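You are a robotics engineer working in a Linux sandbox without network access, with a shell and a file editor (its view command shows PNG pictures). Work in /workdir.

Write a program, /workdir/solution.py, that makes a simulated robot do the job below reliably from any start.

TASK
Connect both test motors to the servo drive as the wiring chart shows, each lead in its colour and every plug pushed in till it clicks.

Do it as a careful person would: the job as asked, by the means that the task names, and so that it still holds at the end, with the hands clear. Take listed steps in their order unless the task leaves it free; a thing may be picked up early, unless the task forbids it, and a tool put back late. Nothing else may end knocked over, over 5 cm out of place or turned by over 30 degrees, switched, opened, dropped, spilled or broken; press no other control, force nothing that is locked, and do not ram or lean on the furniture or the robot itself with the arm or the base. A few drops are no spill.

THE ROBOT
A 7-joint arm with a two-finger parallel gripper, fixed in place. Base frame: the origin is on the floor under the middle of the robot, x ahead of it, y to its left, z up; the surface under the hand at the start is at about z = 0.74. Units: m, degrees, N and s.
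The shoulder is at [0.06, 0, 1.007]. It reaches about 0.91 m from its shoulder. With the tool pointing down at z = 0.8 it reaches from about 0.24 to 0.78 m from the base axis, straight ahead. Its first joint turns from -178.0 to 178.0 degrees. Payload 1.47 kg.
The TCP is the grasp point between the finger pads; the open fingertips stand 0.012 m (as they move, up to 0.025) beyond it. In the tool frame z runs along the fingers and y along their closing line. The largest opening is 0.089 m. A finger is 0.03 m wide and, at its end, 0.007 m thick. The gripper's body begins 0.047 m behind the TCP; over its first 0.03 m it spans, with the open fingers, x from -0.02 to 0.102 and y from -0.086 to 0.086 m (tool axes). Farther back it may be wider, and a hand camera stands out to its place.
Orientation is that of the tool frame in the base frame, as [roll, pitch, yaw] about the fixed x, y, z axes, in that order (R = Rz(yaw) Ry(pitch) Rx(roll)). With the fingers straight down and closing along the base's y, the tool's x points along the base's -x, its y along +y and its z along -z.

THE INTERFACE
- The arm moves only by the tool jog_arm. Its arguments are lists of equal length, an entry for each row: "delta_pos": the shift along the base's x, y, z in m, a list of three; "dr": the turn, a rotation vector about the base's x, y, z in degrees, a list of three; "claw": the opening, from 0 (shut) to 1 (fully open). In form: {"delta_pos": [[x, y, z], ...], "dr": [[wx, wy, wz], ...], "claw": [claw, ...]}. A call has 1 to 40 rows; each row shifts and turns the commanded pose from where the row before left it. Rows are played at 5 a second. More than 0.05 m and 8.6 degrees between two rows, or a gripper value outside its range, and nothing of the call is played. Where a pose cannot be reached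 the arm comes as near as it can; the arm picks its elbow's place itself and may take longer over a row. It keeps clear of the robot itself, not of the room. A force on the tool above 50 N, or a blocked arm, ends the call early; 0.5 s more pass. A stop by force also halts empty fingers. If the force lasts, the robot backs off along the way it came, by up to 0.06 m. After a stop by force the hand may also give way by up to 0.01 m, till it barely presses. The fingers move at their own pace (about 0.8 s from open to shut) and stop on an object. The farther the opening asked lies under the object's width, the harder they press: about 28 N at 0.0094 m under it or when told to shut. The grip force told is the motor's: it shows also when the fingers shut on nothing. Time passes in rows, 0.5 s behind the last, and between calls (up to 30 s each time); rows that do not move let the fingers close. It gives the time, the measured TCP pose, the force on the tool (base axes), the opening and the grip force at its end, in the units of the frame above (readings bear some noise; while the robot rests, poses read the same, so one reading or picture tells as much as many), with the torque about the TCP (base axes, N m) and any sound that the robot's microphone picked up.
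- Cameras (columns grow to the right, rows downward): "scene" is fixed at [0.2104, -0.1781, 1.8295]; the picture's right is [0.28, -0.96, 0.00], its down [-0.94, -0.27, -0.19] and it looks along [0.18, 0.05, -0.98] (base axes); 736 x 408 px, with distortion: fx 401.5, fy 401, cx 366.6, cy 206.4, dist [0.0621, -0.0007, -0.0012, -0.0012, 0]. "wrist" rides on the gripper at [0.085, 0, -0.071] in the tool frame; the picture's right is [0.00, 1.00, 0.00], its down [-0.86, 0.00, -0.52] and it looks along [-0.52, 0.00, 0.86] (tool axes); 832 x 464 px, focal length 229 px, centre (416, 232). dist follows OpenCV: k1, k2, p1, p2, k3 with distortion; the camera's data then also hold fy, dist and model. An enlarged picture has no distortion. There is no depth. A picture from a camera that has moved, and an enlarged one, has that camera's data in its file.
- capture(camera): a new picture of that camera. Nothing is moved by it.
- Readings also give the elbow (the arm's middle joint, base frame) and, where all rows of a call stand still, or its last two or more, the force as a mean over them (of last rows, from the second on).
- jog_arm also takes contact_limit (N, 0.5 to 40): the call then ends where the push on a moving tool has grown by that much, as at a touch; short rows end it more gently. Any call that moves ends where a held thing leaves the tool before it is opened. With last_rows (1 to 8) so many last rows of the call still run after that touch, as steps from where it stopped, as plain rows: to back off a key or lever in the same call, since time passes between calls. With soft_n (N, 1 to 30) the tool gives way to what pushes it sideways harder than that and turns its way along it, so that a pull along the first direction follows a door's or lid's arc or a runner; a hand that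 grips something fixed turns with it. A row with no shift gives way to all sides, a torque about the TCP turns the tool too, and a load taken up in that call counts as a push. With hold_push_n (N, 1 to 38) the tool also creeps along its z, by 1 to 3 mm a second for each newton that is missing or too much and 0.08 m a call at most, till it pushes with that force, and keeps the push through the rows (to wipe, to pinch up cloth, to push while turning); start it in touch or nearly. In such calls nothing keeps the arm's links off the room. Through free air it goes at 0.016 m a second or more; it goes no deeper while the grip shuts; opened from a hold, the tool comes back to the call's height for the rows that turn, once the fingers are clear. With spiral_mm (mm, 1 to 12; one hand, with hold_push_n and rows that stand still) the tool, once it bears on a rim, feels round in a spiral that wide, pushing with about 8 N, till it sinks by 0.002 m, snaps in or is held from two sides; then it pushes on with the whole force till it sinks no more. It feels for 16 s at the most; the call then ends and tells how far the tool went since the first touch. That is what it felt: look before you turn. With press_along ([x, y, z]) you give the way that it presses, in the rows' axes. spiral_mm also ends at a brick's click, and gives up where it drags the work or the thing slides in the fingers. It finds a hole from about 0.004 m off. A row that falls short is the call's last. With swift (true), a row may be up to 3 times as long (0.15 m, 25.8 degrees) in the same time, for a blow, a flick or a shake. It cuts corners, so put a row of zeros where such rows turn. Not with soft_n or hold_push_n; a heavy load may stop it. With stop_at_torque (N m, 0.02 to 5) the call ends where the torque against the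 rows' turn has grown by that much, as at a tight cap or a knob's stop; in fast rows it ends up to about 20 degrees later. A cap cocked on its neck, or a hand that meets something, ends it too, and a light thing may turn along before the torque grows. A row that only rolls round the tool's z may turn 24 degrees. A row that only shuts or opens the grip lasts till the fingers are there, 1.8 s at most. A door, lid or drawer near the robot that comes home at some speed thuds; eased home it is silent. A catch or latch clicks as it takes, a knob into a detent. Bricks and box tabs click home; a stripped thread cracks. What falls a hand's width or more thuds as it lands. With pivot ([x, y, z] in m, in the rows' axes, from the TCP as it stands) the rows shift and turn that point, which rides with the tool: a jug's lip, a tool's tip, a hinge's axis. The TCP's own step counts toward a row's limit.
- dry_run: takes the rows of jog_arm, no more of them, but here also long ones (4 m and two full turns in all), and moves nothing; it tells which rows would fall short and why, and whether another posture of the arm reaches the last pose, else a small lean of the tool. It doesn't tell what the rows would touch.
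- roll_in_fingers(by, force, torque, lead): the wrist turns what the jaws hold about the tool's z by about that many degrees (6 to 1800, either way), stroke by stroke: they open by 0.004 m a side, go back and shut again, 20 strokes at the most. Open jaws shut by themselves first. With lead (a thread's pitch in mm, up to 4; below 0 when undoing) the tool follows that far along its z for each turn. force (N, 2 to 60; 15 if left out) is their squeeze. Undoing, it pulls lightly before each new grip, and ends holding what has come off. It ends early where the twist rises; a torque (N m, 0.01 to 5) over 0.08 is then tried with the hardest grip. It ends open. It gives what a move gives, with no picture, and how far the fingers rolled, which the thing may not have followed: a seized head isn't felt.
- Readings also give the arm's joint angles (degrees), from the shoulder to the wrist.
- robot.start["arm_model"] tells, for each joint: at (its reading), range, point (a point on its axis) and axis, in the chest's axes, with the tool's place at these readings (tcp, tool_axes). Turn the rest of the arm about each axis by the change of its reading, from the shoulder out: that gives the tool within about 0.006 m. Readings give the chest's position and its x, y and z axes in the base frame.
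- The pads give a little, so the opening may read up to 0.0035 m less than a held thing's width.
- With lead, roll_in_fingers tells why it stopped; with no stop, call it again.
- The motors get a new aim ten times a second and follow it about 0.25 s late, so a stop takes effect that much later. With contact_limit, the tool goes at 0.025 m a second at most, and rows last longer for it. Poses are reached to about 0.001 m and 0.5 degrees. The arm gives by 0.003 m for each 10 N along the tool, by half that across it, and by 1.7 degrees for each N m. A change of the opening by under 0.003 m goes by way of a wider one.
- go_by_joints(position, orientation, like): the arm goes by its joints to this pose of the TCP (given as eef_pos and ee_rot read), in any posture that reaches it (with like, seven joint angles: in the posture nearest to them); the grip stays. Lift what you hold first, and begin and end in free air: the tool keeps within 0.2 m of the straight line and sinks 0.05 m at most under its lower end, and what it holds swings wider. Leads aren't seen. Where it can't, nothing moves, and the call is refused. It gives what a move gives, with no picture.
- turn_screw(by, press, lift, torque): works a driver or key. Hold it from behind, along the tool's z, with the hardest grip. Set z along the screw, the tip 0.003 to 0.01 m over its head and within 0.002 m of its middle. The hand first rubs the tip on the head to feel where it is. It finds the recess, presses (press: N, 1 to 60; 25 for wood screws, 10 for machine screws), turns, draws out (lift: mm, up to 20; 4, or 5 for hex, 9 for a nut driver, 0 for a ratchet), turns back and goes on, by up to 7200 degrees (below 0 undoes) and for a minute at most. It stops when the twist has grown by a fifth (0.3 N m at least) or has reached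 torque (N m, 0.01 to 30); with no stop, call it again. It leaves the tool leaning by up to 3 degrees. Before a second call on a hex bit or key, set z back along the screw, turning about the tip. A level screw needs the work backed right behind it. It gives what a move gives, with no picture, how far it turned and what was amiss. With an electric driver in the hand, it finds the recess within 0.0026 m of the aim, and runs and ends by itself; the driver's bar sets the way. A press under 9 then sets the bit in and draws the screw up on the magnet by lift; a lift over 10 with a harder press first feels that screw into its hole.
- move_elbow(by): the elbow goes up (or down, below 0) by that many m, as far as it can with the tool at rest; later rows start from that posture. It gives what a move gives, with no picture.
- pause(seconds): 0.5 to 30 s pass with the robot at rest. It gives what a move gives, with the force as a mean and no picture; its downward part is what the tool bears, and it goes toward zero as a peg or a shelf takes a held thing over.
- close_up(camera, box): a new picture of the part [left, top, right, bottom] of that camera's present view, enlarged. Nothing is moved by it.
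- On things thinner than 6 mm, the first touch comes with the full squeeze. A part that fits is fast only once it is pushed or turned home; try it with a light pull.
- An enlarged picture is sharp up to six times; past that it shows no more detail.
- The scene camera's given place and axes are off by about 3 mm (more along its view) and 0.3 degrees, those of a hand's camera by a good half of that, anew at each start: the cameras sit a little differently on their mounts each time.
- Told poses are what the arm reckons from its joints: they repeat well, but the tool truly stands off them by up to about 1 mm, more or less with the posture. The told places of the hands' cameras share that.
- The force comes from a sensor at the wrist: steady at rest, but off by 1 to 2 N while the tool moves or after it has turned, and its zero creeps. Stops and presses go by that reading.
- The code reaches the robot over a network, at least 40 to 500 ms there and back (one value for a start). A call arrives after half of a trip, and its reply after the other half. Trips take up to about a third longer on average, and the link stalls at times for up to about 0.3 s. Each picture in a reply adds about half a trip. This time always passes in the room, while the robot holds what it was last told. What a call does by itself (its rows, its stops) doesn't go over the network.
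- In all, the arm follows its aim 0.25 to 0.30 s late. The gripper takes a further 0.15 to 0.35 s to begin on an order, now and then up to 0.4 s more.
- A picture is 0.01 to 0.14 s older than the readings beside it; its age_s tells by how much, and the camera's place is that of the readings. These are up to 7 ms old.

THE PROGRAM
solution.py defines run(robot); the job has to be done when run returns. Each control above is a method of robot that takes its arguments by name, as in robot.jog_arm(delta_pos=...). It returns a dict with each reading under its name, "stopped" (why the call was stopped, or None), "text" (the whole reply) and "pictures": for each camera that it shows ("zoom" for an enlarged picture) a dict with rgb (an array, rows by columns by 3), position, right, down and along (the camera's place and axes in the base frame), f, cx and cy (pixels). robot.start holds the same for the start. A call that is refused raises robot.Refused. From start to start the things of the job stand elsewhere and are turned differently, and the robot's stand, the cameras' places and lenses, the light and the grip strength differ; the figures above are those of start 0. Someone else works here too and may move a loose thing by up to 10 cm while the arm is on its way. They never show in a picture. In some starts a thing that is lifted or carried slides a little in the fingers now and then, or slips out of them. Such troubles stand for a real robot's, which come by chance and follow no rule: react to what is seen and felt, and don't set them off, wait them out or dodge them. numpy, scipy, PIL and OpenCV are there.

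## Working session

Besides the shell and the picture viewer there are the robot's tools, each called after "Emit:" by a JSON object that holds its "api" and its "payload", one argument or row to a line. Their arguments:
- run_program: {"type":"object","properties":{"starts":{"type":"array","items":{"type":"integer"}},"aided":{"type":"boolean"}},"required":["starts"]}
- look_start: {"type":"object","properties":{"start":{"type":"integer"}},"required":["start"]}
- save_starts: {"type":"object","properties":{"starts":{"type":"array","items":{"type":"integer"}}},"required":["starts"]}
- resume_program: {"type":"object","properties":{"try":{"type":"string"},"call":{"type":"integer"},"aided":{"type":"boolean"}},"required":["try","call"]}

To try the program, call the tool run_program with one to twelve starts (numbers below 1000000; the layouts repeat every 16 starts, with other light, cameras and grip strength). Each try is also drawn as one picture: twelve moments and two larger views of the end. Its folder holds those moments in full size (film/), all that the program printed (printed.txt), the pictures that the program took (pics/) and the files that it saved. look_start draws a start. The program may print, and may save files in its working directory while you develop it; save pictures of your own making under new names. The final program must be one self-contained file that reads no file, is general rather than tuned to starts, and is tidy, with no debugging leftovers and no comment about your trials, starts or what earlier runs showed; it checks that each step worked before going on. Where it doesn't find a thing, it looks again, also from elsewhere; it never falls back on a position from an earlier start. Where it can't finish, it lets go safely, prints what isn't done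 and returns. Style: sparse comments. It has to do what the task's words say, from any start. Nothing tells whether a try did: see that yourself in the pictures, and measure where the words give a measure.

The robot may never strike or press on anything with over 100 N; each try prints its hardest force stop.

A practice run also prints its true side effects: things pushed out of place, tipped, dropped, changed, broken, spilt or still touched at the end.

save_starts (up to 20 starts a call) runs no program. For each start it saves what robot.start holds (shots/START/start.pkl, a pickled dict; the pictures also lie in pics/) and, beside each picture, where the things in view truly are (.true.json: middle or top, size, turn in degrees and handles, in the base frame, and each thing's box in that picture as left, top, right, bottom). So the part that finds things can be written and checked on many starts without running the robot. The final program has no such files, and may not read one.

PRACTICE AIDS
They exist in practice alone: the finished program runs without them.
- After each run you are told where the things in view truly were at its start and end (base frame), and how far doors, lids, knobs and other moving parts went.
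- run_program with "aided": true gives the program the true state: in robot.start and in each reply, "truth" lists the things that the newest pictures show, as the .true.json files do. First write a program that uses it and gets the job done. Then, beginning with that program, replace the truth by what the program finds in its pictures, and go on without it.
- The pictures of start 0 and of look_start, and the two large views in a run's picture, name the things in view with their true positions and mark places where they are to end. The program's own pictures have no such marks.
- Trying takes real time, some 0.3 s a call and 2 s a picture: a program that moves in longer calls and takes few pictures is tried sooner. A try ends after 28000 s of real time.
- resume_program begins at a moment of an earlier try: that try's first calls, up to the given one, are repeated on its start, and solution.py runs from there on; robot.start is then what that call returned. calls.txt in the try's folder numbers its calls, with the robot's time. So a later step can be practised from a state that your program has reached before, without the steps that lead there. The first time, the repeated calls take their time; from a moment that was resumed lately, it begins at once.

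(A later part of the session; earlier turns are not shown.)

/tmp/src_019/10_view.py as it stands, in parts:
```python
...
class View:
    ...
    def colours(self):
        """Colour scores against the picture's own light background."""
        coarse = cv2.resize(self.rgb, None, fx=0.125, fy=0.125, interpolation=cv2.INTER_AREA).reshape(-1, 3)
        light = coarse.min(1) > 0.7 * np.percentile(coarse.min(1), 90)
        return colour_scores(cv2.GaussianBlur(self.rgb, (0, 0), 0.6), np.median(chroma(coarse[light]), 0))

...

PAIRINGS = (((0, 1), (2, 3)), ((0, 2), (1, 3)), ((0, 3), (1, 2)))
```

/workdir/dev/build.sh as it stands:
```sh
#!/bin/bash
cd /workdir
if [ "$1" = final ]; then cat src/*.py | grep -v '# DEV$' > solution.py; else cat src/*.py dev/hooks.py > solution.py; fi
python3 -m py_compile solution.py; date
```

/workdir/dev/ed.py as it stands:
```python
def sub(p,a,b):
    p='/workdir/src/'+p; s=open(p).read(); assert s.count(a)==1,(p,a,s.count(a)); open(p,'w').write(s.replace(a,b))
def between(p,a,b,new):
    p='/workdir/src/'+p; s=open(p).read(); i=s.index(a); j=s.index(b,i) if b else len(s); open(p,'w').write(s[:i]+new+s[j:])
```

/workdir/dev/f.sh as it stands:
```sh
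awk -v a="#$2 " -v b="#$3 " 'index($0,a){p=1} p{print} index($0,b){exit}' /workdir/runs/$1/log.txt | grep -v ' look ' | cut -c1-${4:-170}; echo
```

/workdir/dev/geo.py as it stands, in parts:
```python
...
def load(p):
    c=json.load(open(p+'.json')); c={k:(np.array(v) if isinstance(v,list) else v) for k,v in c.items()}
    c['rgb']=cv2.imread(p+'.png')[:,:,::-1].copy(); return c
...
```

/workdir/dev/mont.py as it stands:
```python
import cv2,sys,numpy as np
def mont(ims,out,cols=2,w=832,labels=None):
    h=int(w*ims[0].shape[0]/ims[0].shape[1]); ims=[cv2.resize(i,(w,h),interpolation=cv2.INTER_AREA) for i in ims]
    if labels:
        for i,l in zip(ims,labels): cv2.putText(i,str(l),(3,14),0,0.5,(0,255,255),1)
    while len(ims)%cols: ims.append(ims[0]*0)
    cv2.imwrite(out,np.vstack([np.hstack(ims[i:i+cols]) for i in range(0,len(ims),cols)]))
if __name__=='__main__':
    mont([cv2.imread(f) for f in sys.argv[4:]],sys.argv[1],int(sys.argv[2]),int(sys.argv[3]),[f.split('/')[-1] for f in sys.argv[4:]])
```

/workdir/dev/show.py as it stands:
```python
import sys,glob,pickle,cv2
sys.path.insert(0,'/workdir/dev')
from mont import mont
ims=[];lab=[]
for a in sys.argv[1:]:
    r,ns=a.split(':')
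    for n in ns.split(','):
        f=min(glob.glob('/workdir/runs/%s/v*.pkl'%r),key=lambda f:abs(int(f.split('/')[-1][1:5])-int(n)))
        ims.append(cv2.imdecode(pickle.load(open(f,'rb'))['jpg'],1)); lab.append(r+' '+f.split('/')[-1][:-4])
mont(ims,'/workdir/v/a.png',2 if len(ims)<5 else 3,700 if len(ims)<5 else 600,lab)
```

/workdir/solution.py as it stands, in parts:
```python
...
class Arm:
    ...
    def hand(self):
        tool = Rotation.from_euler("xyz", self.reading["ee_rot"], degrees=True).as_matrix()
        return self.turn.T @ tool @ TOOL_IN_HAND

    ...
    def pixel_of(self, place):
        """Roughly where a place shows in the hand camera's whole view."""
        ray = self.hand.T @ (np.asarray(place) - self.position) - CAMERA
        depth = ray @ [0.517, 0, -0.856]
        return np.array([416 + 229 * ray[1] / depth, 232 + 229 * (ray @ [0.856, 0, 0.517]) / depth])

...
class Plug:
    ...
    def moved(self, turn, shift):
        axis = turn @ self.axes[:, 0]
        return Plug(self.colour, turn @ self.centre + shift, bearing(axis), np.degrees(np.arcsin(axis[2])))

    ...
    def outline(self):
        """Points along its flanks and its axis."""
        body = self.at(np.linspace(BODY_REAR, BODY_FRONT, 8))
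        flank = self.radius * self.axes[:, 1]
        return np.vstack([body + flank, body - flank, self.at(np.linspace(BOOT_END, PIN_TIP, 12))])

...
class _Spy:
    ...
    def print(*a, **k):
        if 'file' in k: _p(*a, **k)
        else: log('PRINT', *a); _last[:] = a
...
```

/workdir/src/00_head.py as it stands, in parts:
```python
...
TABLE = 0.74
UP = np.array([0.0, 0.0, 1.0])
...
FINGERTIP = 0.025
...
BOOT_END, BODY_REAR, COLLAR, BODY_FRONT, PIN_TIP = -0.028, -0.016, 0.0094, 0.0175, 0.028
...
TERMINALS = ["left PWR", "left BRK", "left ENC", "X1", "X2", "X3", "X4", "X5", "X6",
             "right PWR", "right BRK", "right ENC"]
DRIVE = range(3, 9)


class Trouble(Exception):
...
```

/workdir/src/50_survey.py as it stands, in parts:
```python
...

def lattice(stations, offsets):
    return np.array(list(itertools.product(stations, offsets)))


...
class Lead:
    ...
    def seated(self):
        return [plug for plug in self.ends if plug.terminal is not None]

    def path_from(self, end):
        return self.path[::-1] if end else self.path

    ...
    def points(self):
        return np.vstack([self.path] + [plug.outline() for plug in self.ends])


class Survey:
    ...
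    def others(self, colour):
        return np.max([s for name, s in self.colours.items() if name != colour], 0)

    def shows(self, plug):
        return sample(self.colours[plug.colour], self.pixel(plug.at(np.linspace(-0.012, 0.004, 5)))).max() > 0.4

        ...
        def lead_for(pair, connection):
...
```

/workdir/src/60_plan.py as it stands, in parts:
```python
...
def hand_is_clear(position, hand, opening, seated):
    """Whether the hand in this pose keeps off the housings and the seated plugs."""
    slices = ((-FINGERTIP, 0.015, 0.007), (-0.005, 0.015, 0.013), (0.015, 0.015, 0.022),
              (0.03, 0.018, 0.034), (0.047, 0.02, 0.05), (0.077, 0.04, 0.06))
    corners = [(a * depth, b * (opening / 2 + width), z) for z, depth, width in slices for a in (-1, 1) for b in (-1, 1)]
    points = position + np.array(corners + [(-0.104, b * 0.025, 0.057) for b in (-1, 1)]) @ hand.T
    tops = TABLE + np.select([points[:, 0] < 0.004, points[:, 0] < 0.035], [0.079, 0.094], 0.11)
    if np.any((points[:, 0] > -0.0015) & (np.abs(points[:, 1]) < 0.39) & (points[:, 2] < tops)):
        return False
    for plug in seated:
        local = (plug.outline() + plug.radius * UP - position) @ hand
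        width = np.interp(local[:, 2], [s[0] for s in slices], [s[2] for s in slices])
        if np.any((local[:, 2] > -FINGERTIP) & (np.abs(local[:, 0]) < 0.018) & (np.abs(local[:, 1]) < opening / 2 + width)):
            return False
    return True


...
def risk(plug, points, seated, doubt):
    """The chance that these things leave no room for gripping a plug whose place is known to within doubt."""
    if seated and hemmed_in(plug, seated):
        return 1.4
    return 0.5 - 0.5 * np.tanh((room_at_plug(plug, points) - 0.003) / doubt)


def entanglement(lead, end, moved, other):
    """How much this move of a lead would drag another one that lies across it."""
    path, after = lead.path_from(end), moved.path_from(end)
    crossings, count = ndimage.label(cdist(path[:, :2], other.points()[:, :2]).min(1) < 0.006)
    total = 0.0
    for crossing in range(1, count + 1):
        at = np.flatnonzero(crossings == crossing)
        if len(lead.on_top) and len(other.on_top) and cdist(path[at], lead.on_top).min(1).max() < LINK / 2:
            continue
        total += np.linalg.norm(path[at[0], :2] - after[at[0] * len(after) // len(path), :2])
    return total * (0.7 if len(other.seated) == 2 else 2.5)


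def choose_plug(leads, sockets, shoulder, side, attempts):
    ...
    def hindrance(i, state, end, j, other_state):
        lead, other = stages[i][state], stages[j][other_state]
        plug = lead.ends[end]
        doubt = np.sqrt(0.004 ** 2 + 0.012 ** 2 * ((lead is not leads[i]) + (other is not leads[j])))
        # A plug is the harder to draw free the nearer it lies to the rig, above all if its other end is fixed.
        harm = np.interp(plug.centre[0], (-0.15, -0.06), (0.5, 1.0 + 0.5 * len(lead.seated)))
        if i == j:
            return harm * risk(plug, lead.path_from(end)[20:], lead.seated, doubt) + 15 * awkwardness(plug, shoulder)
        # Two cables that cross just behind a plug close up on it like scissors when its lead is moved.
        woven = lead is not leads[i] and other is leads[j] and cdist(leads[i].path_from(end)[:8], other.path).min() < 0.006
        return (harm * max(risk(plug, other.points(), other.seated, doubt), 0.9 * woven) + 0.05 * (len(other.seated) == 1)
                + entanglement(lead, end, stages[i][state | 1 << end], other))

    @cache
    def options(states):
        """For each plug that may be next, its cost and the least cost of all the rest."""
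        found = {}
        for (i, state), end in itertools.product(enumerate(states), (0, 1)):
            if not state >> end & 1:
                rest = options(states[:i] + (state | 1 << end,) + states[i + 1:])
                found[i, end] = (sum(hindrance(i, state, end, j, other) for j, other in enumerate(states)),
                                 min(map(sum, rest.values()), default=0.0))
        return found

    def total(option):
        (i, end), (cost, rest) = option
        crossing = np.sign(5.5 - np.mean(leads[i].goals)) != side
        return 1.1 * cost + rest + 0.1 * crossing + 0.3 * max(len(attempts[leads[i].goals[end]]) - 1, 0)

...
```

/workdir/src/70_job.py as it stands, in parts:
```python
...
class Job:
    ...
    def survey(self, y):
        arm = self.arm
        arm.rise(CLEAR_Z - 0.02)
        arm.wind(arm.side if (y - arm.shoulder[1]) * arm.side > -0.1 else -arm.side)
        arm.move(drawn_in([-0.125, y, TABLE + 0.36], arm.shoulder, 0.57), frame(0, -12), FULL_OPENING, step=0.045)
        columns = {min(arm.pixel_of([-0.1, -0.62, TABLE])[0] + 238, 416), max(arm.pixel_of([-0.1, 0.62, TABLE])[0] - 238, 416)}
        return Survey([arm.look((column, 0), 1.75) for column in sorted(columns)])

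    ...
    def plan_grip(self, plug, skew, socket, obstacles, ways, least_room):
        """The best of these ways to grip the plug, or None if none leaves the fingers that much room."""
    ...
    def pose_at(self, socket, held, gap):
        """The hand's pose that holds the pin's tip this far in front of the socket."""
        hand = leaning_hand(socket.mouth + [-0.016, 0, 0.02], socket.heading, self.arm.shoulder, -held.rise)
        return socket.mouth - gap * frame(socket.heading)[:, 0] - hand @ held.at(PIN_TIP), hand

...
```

```bash
cd /workdir; python3 dev/sum.py 22 | cut -c1-1200; grep -hE '   (cable|slid)' runs/022_*/log.txt | cut -c1-110 | head -70
```

```text
start65 OK #398 surveys 23  P:X6 P:rBRK O:rPWR O:X4(slide #114) G:X5(pull s0135) G:rENC G:X5(back #197)(miss#206)(miss#210)(rest #214) <<s0189 #223 it has shifted too far in the fingers.>> P:lBRK P:X1 G:lENC G:X3(slide #301)(back #306) O:X2 O:lPWR(skew #342) G:X5
start66 OK #330 surveys 15  O:X4 O:rPWR G:X5 G:rENC(skew #95) G:lENC G:X3 P:X1(slide #165)(back #170) P:lBRK P:X6(slide #219) P:rBRK O:X2 O:lPWR
start71 OK #352 surveys 16  P:rBRK P:X6(slide #60)(back #72) O:rPWR O:X4 G:rENC G:X3 G:lENC P:X1 O:X2 O:lPWR P:lBRK G:X5(pull s0289) G:X5(slide #323)(back #328)
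start73 OK #389 surveys 15  P:X6 O:rPWR O:X4 G:rENC G:X5(pull s0116) G:X5(slide #151)(miss#185)(rest #189) <<s0143 #198 it has shifted too far in the fingers.>> P:rBRK G:X3 G:lENC P:X1(slide #273) P:lBRK O:X2 O:lPWR(skew #333) G:X5
start74 OK #355 surveys 14  O:rPWR O:X4 P:rBRK(slide #81) G:rENC G:X5(back #128) P:X6(pull s0143) P:X6(slide #183) G:X3 G:lENC O:lPWR O:X2 P:lBRK(back #301) P:X1(slide #325)
start79 OK #371 surveys 15  P:X6 P:rBRK O:rPWR O:X4 G:X5 G:rENC G:X3 G:lENC P:lBRK(slide #213) P:X1(pull s0231) P:X1(back #268) O:X2(pull s0283) O:X2(slide #321) O:lPWR
start84 OK #401 surveys 17  O:X4 O:rPWR G:rENC G:X5 P:X6(pull s0119) P:rBRK(pull s0146) P:rBRK(back #184) P:X6 G:X3 G:lENC O:X2 P:lBRK P:X1(slide #314)(back #319) O:lPWR(pull s0334) O:lPWR(skew #371)
start95 OK #378 surveys 16  P:X6 P:rBRK O:rPWR O:X4 G:X5 G:rENC G:X3 G:lENC P:lBRK(slide #218) P:X1(pull s0236) P:X1(back #273) O:X2(pull s0288) O:X2(slide #328) O:lPWR
   slide 0.01
   slid [0.0001, -0.0001, 0.0] 0.1178 0.8686
   slid [-0.0001, -0.0002, 0.0] -0.0909 0.8753
   cable [-0.001, 0.006, 0.0] [0.4860000014305115, 0.46320000290870667]
   slide -0.014
   slid [0.0002, -0.0002, 0.0] 0.2634 0.831
   slid [-0.0003, 0.0002, 0.0] 0.3656 0.8537
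   slide -0.008
   slid [0.0006, -0.0004, 0.0] -0.0846 0.8004
   slid [0.0008, -0.0004, 0.0] -0.1533 0.8154
   slide 0.0429
   slid [0.0004, -0.0, 0.0] -0.1181 0.7722
   slid [-0.0001, 0.0017, 0.0] 3.6252 0.7732
   slid [-0.005, 0.0028, 0.0] 3.3761 0.7854
   slid [-0.0041, 0.0021, 0.0] 7.3693 0.7487
   slide -0.008
   slid [-0.0008, 0.0064, 0.0] -9.5235 0.6193
   slid [0.0074, 0.0062, 0.0] 2.9328 0.5752
   slid [0.0033, 0.0061, 0.0] -1.4444 0.4616
   cable [-0.001, 0.006, 4.0] [0.4853000044822693, 0.4966999888420105]
   slide -0.008
   slid [0.0007, -0.0003, 0.0] -0.2774 0.8528
   slid [0.0006, -0.0001, 0.0] -0.2141 0.8733
   cable [0.001, 0.003, 0.0] [0.4212999939918518, 0.4242999851703644]
   slide 0.043
   slid [0.0049, 0.0056, 0.0] -3.3461 0.8092
   slid [-0.0029, 0.004, 0.0] 0.6026 0.7523
   slid [-0.0145, 0.0064, 0.0] 2.9632 0.8691
   slid [-0.0108, 0.0064, 0.0] 0.7516 0.8464
   slid [-0.0081, 0.0066, 0.0] 0.1401 0.8258
   slid [-0.0056, 0.0075, 0.0] 0.801 0.8031
   slide 0.02
   slid [-0.0002, 0.0001, 0.0] -0.0259 0.7725
   slid [-0.0004, -0.0001, 0.0] -0.0858 0.8061
   slide 0.02
   slid [-0.0004, -0.0001, 0.0] 0.0942 0.7135
   slid [-0.0011, -0.0003, 0.0] 0.1622 0.75
   cable [-0.002, 0.003, 4.0] [0.3765999972820282, 0.38109999895095825]
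   slide 0.043
   slid [-0.0002, 0.0001, 0.0] -0.0958 0.7624
   slid [-0.0, 0.0002, 0.0] 0.159 0.8598
   slid [-0.0, 0.0002, 0.0] -0.2138 0.8356
   slide 0.043
   slid [-0.0, -0.0, 0.0] -0.0873 0.8813
   slid [0.0003, 0.0, 0.0] -0.0064 0.871
   slid [0.0002, 0.0001, 0.0] 0.0268 0.8537
   slide 0.01
   slid [0.0001, 0.0003, 0.0] -0.2275 0.8682
   slid [0.0, 0.0002, 0.0] -0.1827 0.8511
   cable [0.0, 0.003, 4.0] [0.4514999985694885, 0.44290000200271606]
   cable [-0.001, 0.003, 0.0] [0.37619999051094055, 0.3774999976158142]
   slide 0.02
   slid [-0.0006, -0.0001, 0.0] 0.0903 0.8704
   slid [-0.0016, 0.0044, 0.0] -1.6143 0.8865
   cable [0.001, 0.006, 0.0] [0.3702000081539154, 0.3571000099182129]
   cable [0.001, 0.006, 8.0] [0.33149999380111694, 0.3402000069618225]
   slide -0.014
   slid [0.0006, -0.0002, 0.0] -0.028 0.825
   slid [0.0005, 0.0, 0.0] -0.0784 0.8434
   cable [0.0, 0.003, 0.0] [0.38760000467300415, 0.40380001068115234]
   slide 0.01
   slid [0.0003, 0.0002, 0.0] -0.1442 0.8607
   slid [-0.0004, 0.0002, 0.0] -0.198 0.8462
   cable [0.0, 0.006, 4.0] [0.4830999970436096, 0.476500004529953]
   cable [-0.001, 0.003, 4.0] [0.33970001339912415, 0.3328000009059906]
   slide 0.0199
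   slid [0.0002, 0.0, 0.0] -0.3399 0.8638
   slid [-0.0028, 0.0019, 0.0] 0.1634 0.8558
```

View /workdir/runs/022_start79/film.png

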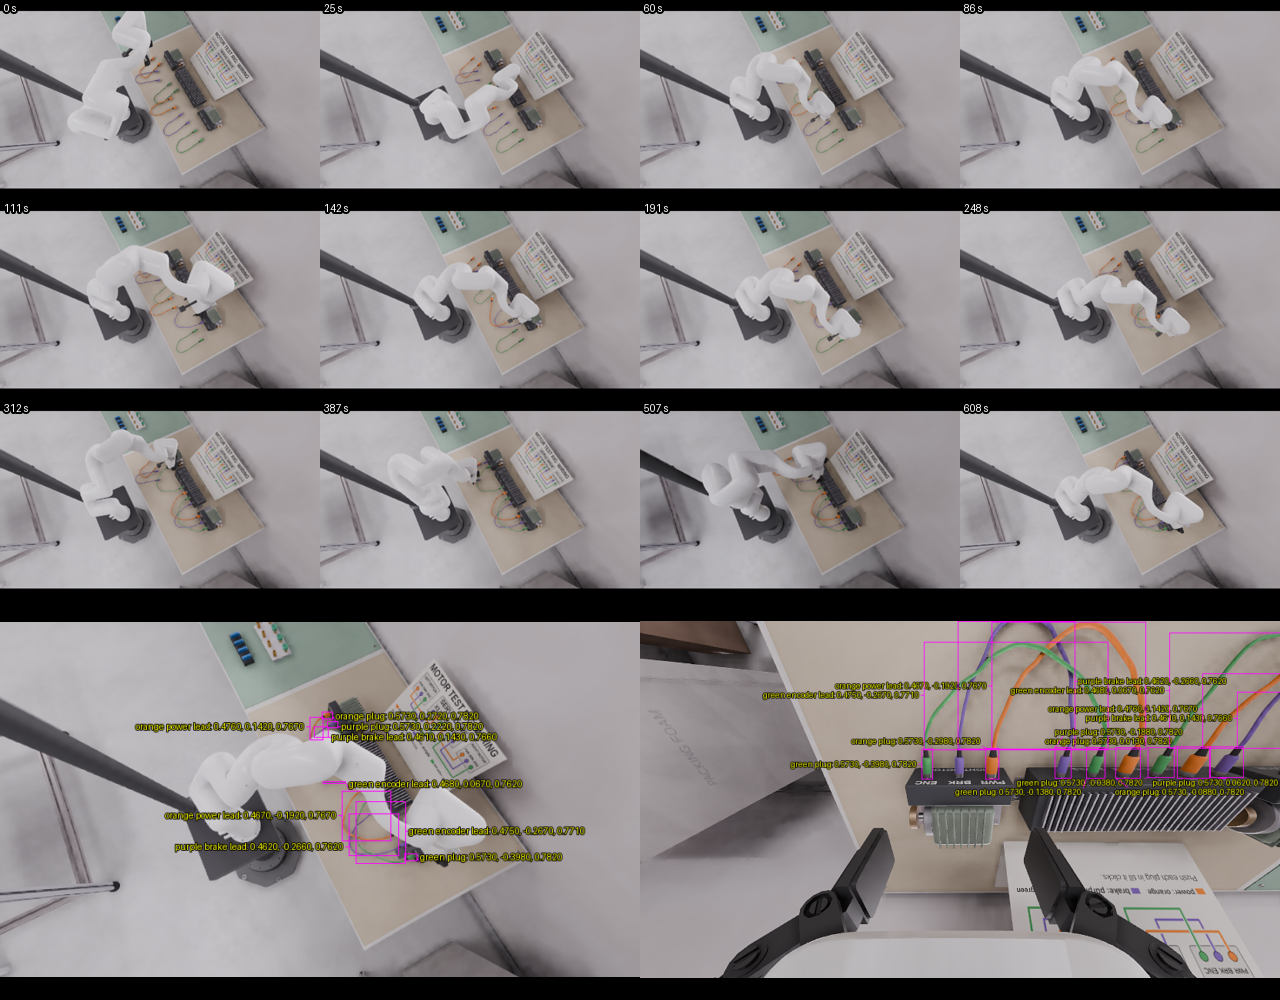

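```bash
cd /workdir && bash dev/f.sh 022_start65 193 214 150 | grep -v room; bash dev/f.sh 022_start73 175 189 150 | grep -v room; python3 dev/show.py 022_start65:194,204,208,212 022_start73:176,183,187,153 022_start66:166
```

```text
    #193 jog t 285.8 [0.4836, 0.1645, 0.8354] F [0.1, 0.2, -0.2] w 0.0208 J [94, 33, -77, 127, 42, 52, 101] 
   examine [-0.1769, -0.2611, 0.7466] 21.6 0.2 score 0.84 
    #195 jog t 287.2 [0.4797, 0.1575, 0.8356] F [0.4, 0.8, 0.1] w 0.0208 J [95, 33, -78, 129, 43, 52, 102] 
    #196 jog t 290.9 [0.4813, 0.157, 0.7703] F [-0.5, 0.0, 2.3] w 0.0208 J [85, 38, -64, 129, 52, 45, 97] 6.0 stopped in row 14: the force on the tool
    #197 jog t 292.4 [0.4805, 0.1567, 0.7707] F [0.7, -1.2, 1.4] w 0.0137 J [85, 38, -65, 129, 52, 45, 97] 
   back out 0.0124
    #198 jog t 293.2 [0.4801, 0.1572, 0.7717] F [0.3, -0.6, -0.3] w 0.0137 J [85, 37, -65, 129, 51, 45, 97] 
    #199 jog t 295.2 [0.4682, 0.1293, 0.7719] F [0.1, 0.7, 0.6] w 0.0137 J [86, 35, -67, 134, 51, 43, 94] 5.0
    #200 jog t 298.1 [0.4683, 0.1298, 0.8245] F [-0.6, 0.3, -0.5] w 0.0137 J [96, 31, -80, 133, 42, 48, 99] 7.0
    #201 dry every row is in reach
    #202 jog t 309.4 [0.4419, 0.3881, 0.8241] F [0.7, -0.5, -0.3] w 0.0132 J [100, 48, -67, 105, 50, 62, 148] 10.0
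    #203 jog t 310.8 [0.441, 0.3886, 0.8058] F [-0.1, 0.0, 0.1] w 0.0132 J [99, 49, -65, 106, 52, 61, 147] 10.0
   inhand [-0.0339, -0.0761, 0.788] -0.1 4.8 score 0.71 
   held moved [0.0058, -0.0012, 0.0064] 0.1426 5.0601
    #205 jog t 312.1 [0.4422, 0.3908, 0.8017] F [-2.5, -1.6, 1.0] w 0.0132 J [95, 52, -63, 100, 49, 67, 150] 
    #206 jog t 314.4 [0.4441, 0.3932, 0.7944] F [0.1, -0.6, 0.4] w 0.0132 J [93, 53, -62, 97, 49, 69, 151] 18.0 stopped in row 8: the force on the too
   depth -0.0027 [-0.3539, -0.4947, 0.4] 
    #207 jog t 315.7 [0.4369, 0.3854, 0.794] F [0.6, -0.4, -0.3] w 0.0132 J [95, 52, -62, 100, 48, 68, 150] 
   inhand [-0.0404, -0.075, 0.7748] -0.0 12.4 score 0.83 
   held moved [0.0008, 0.0005, 0.0009] 5.0601 19.5971
    #209 jog t 317.5 [0.4439, 0.3936, 0.8097] F [0.4, -0.3, -0.3] w 0.0132 J [83, 58, -58, 80, 42, 87, 156] 
    #210 jog t 320.0 [0.448, 0.3973, 0.8048] F [-0.6, -0.3, -0.1] w 0.0132 J [80, 60, -57, 75, 42, 89, 157] 18.0 stopped in row 9: the force on the to
   depth 0.0009 [-0.6362, 0.2126, -0.1] 
    #211 jog t 321.2 [0.4383, 0.3881, 0.8049] F [-0.4, 0.6, -0.1] w 0.0132 J [83, 58, -58, 80, 41, 88, 156] 
   inhand [-0.04, -0.0743, 0.7782] 0.0 11.9 score 0.85 
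   held moved [0.0004, -0.0004, 0.0005] 19.5971 32.8168
    #213 jog t 324.7 [0.4378, 0.3876, 0.8239] F [0.2, 0.1, 0.4] w 0.0132 J [83, 56, -58, 80, 40, 89, 156] 
    #214 dry every row is in reach

   slid [-0.0056, 0.0075, 0.0] 0.801 0.8031
    #176 jog t 328.8 [0.5526, 0.1686, 0.7695] F [0.2, -0.1, 0.1] w 0.0408 J [67, 41, -52, 114, 45, 47, 135] 
    #177 jog t 330.3 [0.5523, 0.1696, 0.7698] F [-0.1, 0.8, 0.2] w 0.026 J [67, 41, -52, 114, 45, 47, 135] 
    #178 jog t 332.0 [0.5525, 0.1686, 0.7699] F [-0.3, 0.6, 0.3] w 0.0128 J [67, 41, -52, 113, 45, 47, 135] 
    #179 jog t 335.3 [0.5523, 0.1689, 0.8258] F [0.2, -0.1, -0.3] w 0.0128 J [71, 35, -58, 113, 38, 52, 139] 7.0
    #180 dry every row is in reach
    #181 jog t 344.9 [0.4848, 0.3622, 0.8251] F [0.1, -0.4, -0.3] w 0.0128 J [84, 39, -51, 102, 36, 57, 152] 10.0
    #182 jog t 346.8 [0.4851, 0.3617, 0.7999] F [0.0, -0.1, 0.1] w 0.0128 J [82, 41, -49, 103, 38, 54, 151] 10.0
   inhand [-0.0415, -0.0749, 0.7807] -0.3 -5.0 score 0.8 
   held moved [-0.0006, 0.0, -0.0007] 1.2647 -3.848
    #184 jog t 348.9 [0.4908, 0.3669, 0.801] F [-0.3, -0.4, -0.4] w 0.0128 J [83, 40, -49, 106, 40, 48, 148] 
    #185 jog t 351.8 [0.4964, 0.3726, 0.8008] F [0.7, 0.5, -0.9] w 0.0128 J [81, 41, -48, 104, 40, 49, 149] 18.0 stopped in row 10: the force on the t
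   depth 0.0035 [0.8484, -0.1424, -0.9] 
    #186 jog t 353.5 [0.4851, 0.3612, 0.8013] F [0.2, 0.0, -0.4] w 0.0128 J [84, 38, -49, 108, 40, 47, 148] 
   inhand [-0.0404, -0.0754, 0.7819] 0.2 3.3 score 0.84 
   held moved [-0.0002, -0.0002, -0.0002] -3.848 -0.4906
    #188 jog t 357.6 [0.4848, 0.3612, 0.8248] F [-0.2, 0.2, -0.2] w 0.0128 J [85, 36, -51, 108, 38, 49, 150] 
    #189 dry every row is in reach
```

View /workdir/v/a.png

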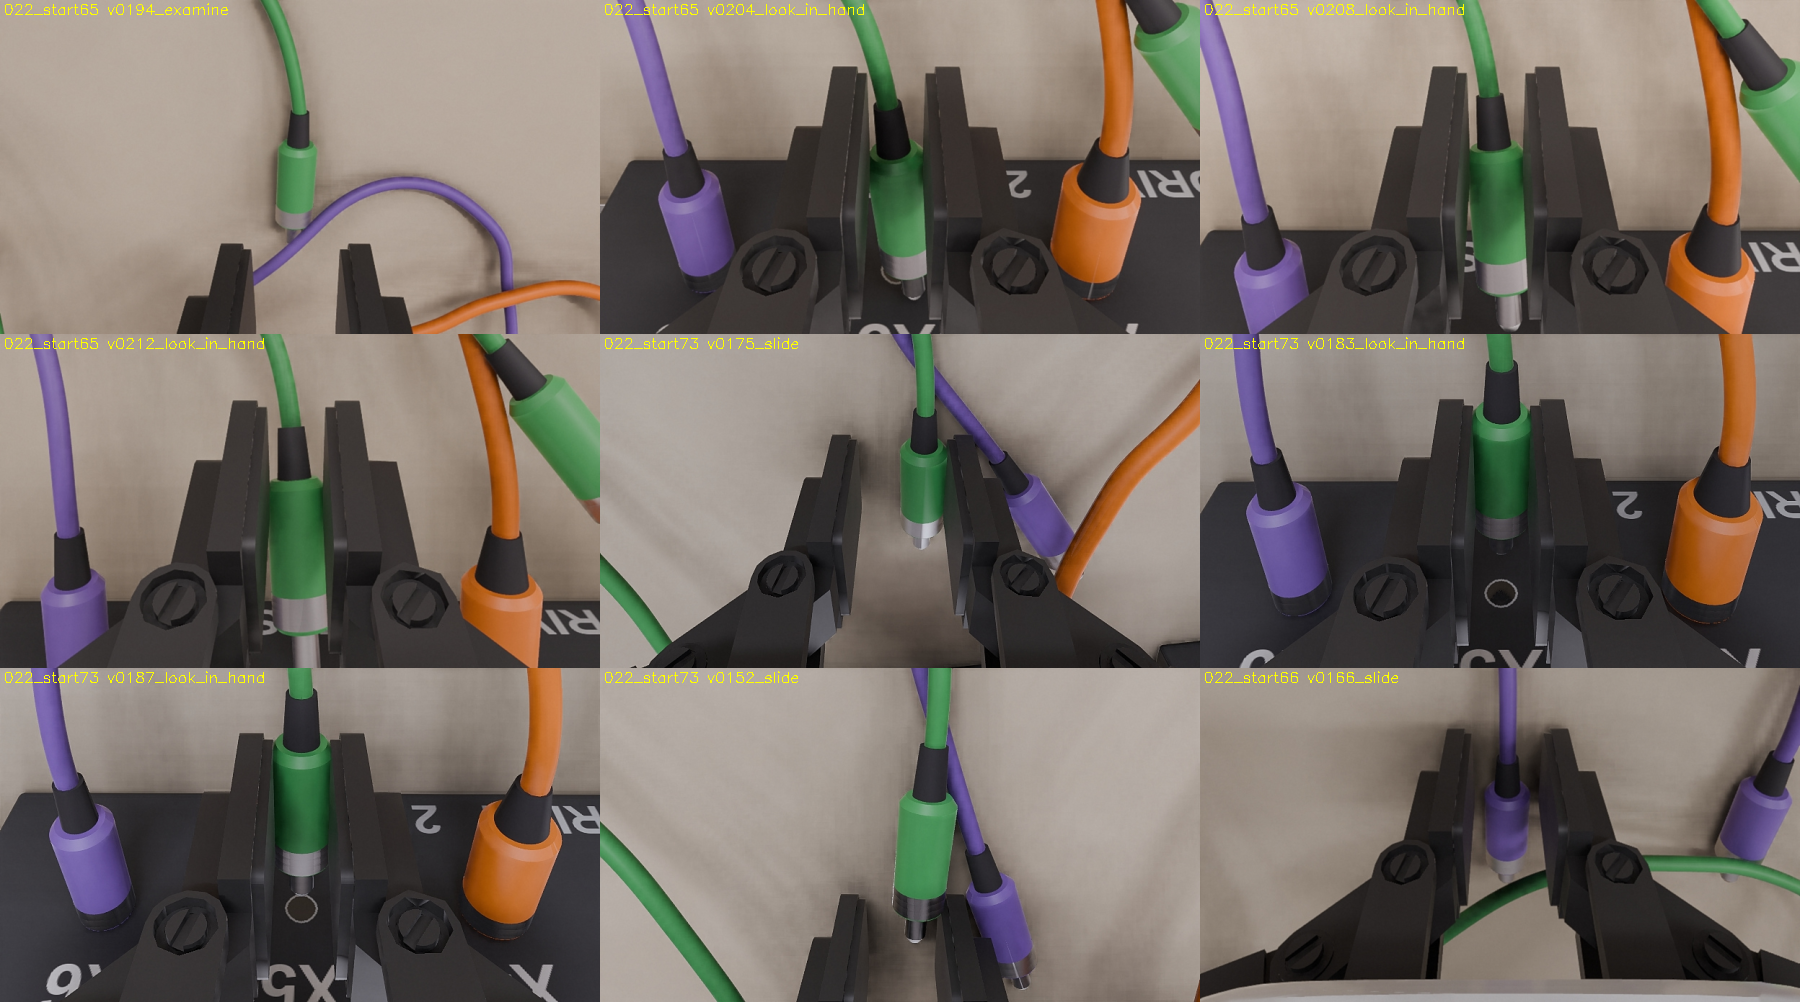

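```bash
cd /workdir && bash dev/build.sh final && awk 'length>120{print FILENAME": "FNR": "length": "$0}' src/*.py | grep -v '# DEV$'; python3 -m pyflakes solution.py 2>&1 | head; python3 - <<'E'
import re,ast
s=open('/workdir/solution.py').read()
t=ast.parse(s)
names=set()
for n in ast.walk(t):
    if isinstance(n,(ast.FunctionDef,ast.ClassDef)): names.add(n.name)
    if isinstance(n,ast.Name) and isinstance(n.ctx,ast.Store): names.add(n.id)
    if isinstance(n,ast.Attribute) and isinstance(n.ctx,ast.Store): names.add(n.attr)
    if isinstance(n,ast.alias): names.add(n.asname or n.name)
print([n for n in names if len(re.findall(r'\b%s\b'%n,s))<2])
for f in ast.walk(t):
    if isinstance(f,ast.FunctionDef):
        st={n.id for n in ast.walk(f) if isinstance(n,ast.Name) and isinstance(n.ctx,ast.Store)}|{a.arg for a in f.args.args}
        ld={n.id for n in ast.walk(f) if isinstance(n,ast.Name) and isinstance(n.ctx,ast.Load)}
        if st-ld-{'_','self'}: print(f.name,st-ld-{'_','self'})
print(len(s.split('\n')), re.findall(r'\n\n\n\n',s), [l for l in s.split('\n') if re.search(r'\b(log\(|dev_)',l) and 'np.log' not in l])
E
```

```text
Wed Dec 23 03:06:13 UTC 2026
src/30_rig.py: 109: 126:         groups = (group for size in range(end - start, 1, -1) for group in itertools.combinations(sightings[start:end], size))
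src/50_survey.py: 29: 131:     guesses = np.array(list(itertools.product(np.arange(-0.025, 0.0251, 0.001), np.arange(0.003, 0.06, 0.003), range(-36, 37, 4))))
src/50_survey.py: 57: 121:         edges += [(toll + 1.5 * abs(bend), 16 * here + (way + bend) % 16, 16 * ahead[here] + way) for bend in (-1, 0, 1)]
src/50_survey.py: 174: 126:         own, other = (cv2.dilate(m, np.ones((2, 2), np.uint8))[::2, ::2] for m in (self.colours[colour], self.others(colour)))
src/50_survey.py: 200: 121:             leads = [lead_for(pair, connection) for pair in ways if {plugs[i].terminal for i in pair} - {None} == wanted]
src/60_plan.py: 31: 121:     corners = [(a * depth, b * (opening / 2 + width), z) for z, depth, width in slices for a in (-1, 1) for b in (-1, 1)]
src/60_plan.py: 39: 124:         if np.any((local[:, 2] > -FINGERTIP) & (np.abs(local[:, 0]) < 0.018) & (np.abs(local[:, 1]) < opening / 2 + width)):
src/60_plan.py: 99: 121:         guess = angles + np.radians(plug.heading - lead.ends[end].heading) * np.clip(1 - np.arange(len(steps)) / 8, 0, 1)
src/60_plan.py: 136: 125:     return max(-0.26 - x, x + 0.055, abs(y) - 0.44, 0.28 - reach, reach - 0.7, 0.0) + 0.0002 * max(abs(plug.heading) - 50, 0)
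src/60_plan.py: 180: 123:         woven = lead is not leads[i] and other is leads[j] and cdist(leads[i].path_from(end)[:8], other.path).min() < 0.006
src/60_plan.py: 181: 122:         return (harm * max(risk(plug, other.points(), other.seated, doubt), 0.9 * woven) + 0.05 * (len(other.seated) == 1)
src/70_job.py: 95: 127:         columns = {min(arm.pixel_of([-0.1, -0.62, TABLE])[0] + 238, 416), max(arm.pixel_of([-0.1, 0.62, TABLE])[0] - 238, 416)}
src/70_job.py: 104: 128:                 self.doubted |= {k for k in range(len(TERMINALS)) if survey.shows(self.plug_wanted_in(k)) != (k in self.seated)}
src/70_job.py: 137: 123:         """Winds the wrist to the side that leaves it most play at these (place, heading) poses, above all at the first."""
src/70_job.py: 209: 125:             clear = all(hand_is_clear(place, hand, opening, self.seated.values()) for place in (position, position + run_up))
src/70_job.py: 217: 121:         """Moves the open fingers along the plug, spreading them where a neighbour draws it along. Gives its pose now."""
src/70_job.py: 239: 128:         """Grips the plug, sliding along it first if that is needed to ease its neighbours aside. Gives its pose in the hand."""
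src/70_job.py: 385: 122:             if abs(held.rise) > 28 or not hand_is_clear(*self.pose_at(socket, held, BODY_FRONT - PIN_TIP), arm.width, []):
src/70_job.py: 415: 123:             grip = self.plan_grip(plug, skew, socket, obstacles, ways, -0.007 if attempts[-2:] == ["pull"] * 2 else 0.0005)
src/90_run.py: 10: 122:     print(f"Not plugged in: {', '.join(missing)}." if missing else "All twelve plugs have clicked in as the chart shows.")
python3.13: No module named pyflakes
[]
1593 [] ["# log(R/G) and log(B/G), measured from the bench top's."]
```

```bash
cd /workdir && cp -r src /tmp/src_022 && python3 - <<'E'
exec(open('/workdir/dev/ed.py').read())
sub('30_rig.py','''        groups = (group for size in range(end - start, 1, -1) for group in itertools.combinations(sightings[start:end], size))
        for group in groups:
''','''        groups = (itertools.combinations(sightings[start:end], size) for size in range(end - start, 1, -1))
        for group in itertools.chain.from_iterable(groups):
''')
sub('50_survey.py','''def lattice(stations, offsets):
    return np.array(list(itertools.product(stations, offsets)))''','''def lattice(*axes):
    return np.array(list(itertools.product(*axes)))''')
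sub('50_survey.py','''np.array(list(itertools.product(np.arange(-0.025, 0.0251, 0.001), np.arange(0.003, 0.06, 0.003), range(-36, 37, 4))))''','''lattice(np.arange(-0.025, 0.0251, 0.001), np.arange(0.003, 0.06, 0.003), range(-36, 37, 4))''')
sub('50_survey.py','''16 * ahead[here] + way) for bend in (-1, 0, 1)]''','''16 * ahead[here] + way)
                  for bend in (-1, 0, 1)]''')
sub('50_survey.py','''(cv2.dilate(m, np.ones((2, 2), np.uint8))[::2, ::2] for m in (self.colours[colour], self.others(colour)))''','''(cv2.dilate(tint, np.ones((2, 2), np.uint8))[::2, ::2]
                      for tint in (self.colours[colour], self.others(colour)))''')
sub('50_survey.py','''            leads = [lead_for(pair, connection) for pair in ways if {plugs[i].terminal for i in pair} - {None} == wanted]
            options.append(sorted(leads, key=lambda lead: lead.doubt)[:50])''','''            pairs = [pair for pair in ways if {plugs[i].terminal for i in pair} - {None} == wanted]
            options.append(sorted((lead_for(pair, connection) for pair in pairs), key=lambda lead: lead.doubt)[:50])''')
sub('60_plan.py','''z) for z, depth, width in slices for a in (-1, 1) for b in (-1, 1)]''','''z)
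               for z, depth, width in slices for a in (-1, 1) for b in (-1, 1)]''')
sub('60_plan.py','''        local = (plug.outline() + plug.radius * UP - position) @ hand
        width = np.interp(local[:, 2], [s[0] for s in slices], [s[2] for s in slices])
        if np.any((local[:, 2] > -FINGERTIP) & (np.abs(local[:, 0]) < 0.018) & (np.abs(local[:, 1]) < opening / 2 + width)):''','''        x, y, z = ((plug.outline() + plug.radius * UP - position) @ hand).T
        width = np.interp(z, [s[0] for s in slices], [s[2] for s in slices])
        if np.any((z > -FINGERTIP) & (np.abs(x) < 0.018) & (np.abs(y) < opening / 2 + width)):''')
sub('60_plan.py','''        guess = angles + np.radians(plug.heading - lead.ends[end].heading) * np.clip(1 - np.arange(len(steps)) / 8, 0, 1)''','''        fading = np.clip(1 - np.arange(len(steps)) / 8, 0, 1)
        guess = angles + fading * np.radians(plug.heading - lead.ends[end].heading)''')
sub('60_plan.py','''    return max(-0.26 - x, x + 0.055, abs(y) - 0.44, 0.28 - reach, reach - 0.7, 0.0) + 0.0002 * max(abs(plug.heading) - 50, 0)''','''    outside = max(-0.26 - x, x + 0.055, abs(y) - 0.44, 0.28 - reach, reach - 0.7, 0.0)
    return outside + 0.0002 * max(abs(plug.heading) - 50, 0)''')
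between('60_plan.py','''        # Two cables that cross just''','''    @cache
    def options''','''        chance = risk(plug, other.points(), other.seated, doubt)
        # Two cables that cross just behind a plug close up on it like scissors when its lead is moved.
        if lead is not leads[i] and other is leads[j] and cdist(leads[i].path_from(end)[:8], other.path).min() < 0.006:
            chance = max(chance, 0.9)
        drag = entanglement(lead, end, stages[i][state | 1 << end], other)
        return harm * chance + drag + 0.05 * (len(other.seated) == 1)

''')
sub('60_plan.py','''        crossing = np.sign(5.5 - np.mean(leads[i].goals)) != side
        return 1.1 * cost + rest + 0.1 * crossing''','''        far_side = np.sign(5.5 - np.mean(leads[i].goals)) != side
        return 1.1 * cost + rest + 0.1 * far_side''')
sub('60_plan.py','''    for crossing in range(1, count + 1):
        at = np.flatnonzero(crossings == crossing)''','''    for label in range(1, count + 1):
        at = np.flatnonzero(crossings == label)''')
sub('70_job.py','''        columns = {min(arm.pixel_of([-0.1, -0.62, TABLE])[0] + 238, 416), max(arm.pixel_of([-0.1, 0.62, TABLE])[0] - 238, 416)}
''','''        first, last = (arm.pixel_of([-0.1, edge, TABLE])[0] for edge in (-0.62, 0.62))
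        columns = {min(first + 238, 416), max(last - 238, 416)}
''')
sub('70_job.py','''{k for k in range(len(TERMINALS)) if survey.shows''','''{k for k in range(len(TERMINALS))
                                 if survey.shows''')
sub('70_job.py','''most play at these (place, heading) poses, above all at the first."""''','''most play in these (place, heading) poses, above all the first."""''')
sub('70_job.py','''self.seated.values()) for place in (position, position + run_up))''','''self.seated.values())
                        for place in (position, position + run_up))''')
sub('70_job.py','''where a neighbour draws it along. Gives its pose now."""''','''if a neighbour draws it along. Gives its pose now."""''')
sub('70_job.py','''"""Grips the plug, sliding along it first if that is needed to ease its neighbours aside. Gives its pose in the hand."""''','''"""Grips the plug, if need be after easing its neighbours aside. Gives its pose in the hand."""''')
sub('70_job.py','''            if abs(held.rise) > 28 or not hand_is_clear(*self.pose_at(socket, held, BODY_FRONT - PIN_TIP), arm.width, []):''','''            home = self.pose_at(socket, held, BODY_FRONT - PIN_TIP)
            if abs(held.rise) > 28 or not hand_is_clear(*home, arm.width, []):''')
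sub('70_job.py','''            grip = self.plan_grip(plug, skew, socket, obstacles, ways, -0.007 if attempts[-2:] == ["pull"] * 2 else 0.0005)''','''            least_room = -0.007 if attempts[-2:] == ["pull"] * 2 else 0.0005
            grip = self.plan_grip(plug, skew, socket, obstacles, ways, least_room)''')
sub('90_run.py','''    print(f"Not plugged in: {', '.join(missing)}." if missing else "All twelve plugs have clicked in as the chart shows.")''','''    if missing:
        print(f"Not plugged in: {', '.join(missing)}.")
    else:
        print("All twelve plugs have clicked in as the chart shows.")''')
sub('10_view.py','''PAIRINGS = (((0, 1), (2, 3)), ((0, 2), (1, 3)), ((0, 3), (1, 2)))


''','')
sub('00_head.py','''DRIVE = range(3, 9)
''','''DRIVE = range(3, 9)
PAIRINGS = (((0, 1), (2, 3)), ((0, 2), (1, 3)), ((0, 3), (1, 2)))
''')
E
bash dev/build.sh final && awk 'length>120{print FNR": "length": "$0}' solution.py; python3 dev/replan.py 019_start63:32 | cut -c1-300; python3 - <<'E'
import json,glob
for f in sorted(glob.glob('/workdir/shots/[0-3]/pics/*scene*.true.json'))[:2]:
    d=json.load(open(f)); d=d if isinstance(d,list) else d.get('things',d)
    print(f,sorted({t['name'] for t in d}))
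E
```

```text
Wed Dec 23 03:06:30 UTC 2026
   plan {'X2': (0.48, 3.83), 'left PWR': (0.05, 3.37), 'X4': (0.52, 3.92), 'right PWR': (0.0, 2.74), 'left BRK': (0.42, 2.32), 'X1': (0.34, 2.67), 'X6': (0.0, 2.22), 'right BRK': (0.0, 2.11), 'X3': (0.09, 2.52), 'left ENC': (0.36, 2.62), 'X5': (0.0, 3.22), 'right ENC': (0.0, 3.15)}
0.4879937171936035
/workdir/shots/0/pics/000_scene.true.json ['green encoder lead', 'green plug', 'orange plug', 'orange power lead', 'purple brake lead', 'purple plug']
/workdir/shots/1/pics/000_scene.true.json ['green encoder lead', 'green plug', 'orange plug', 'orange power lead', 'purple brake lead', 'purple plug']
```

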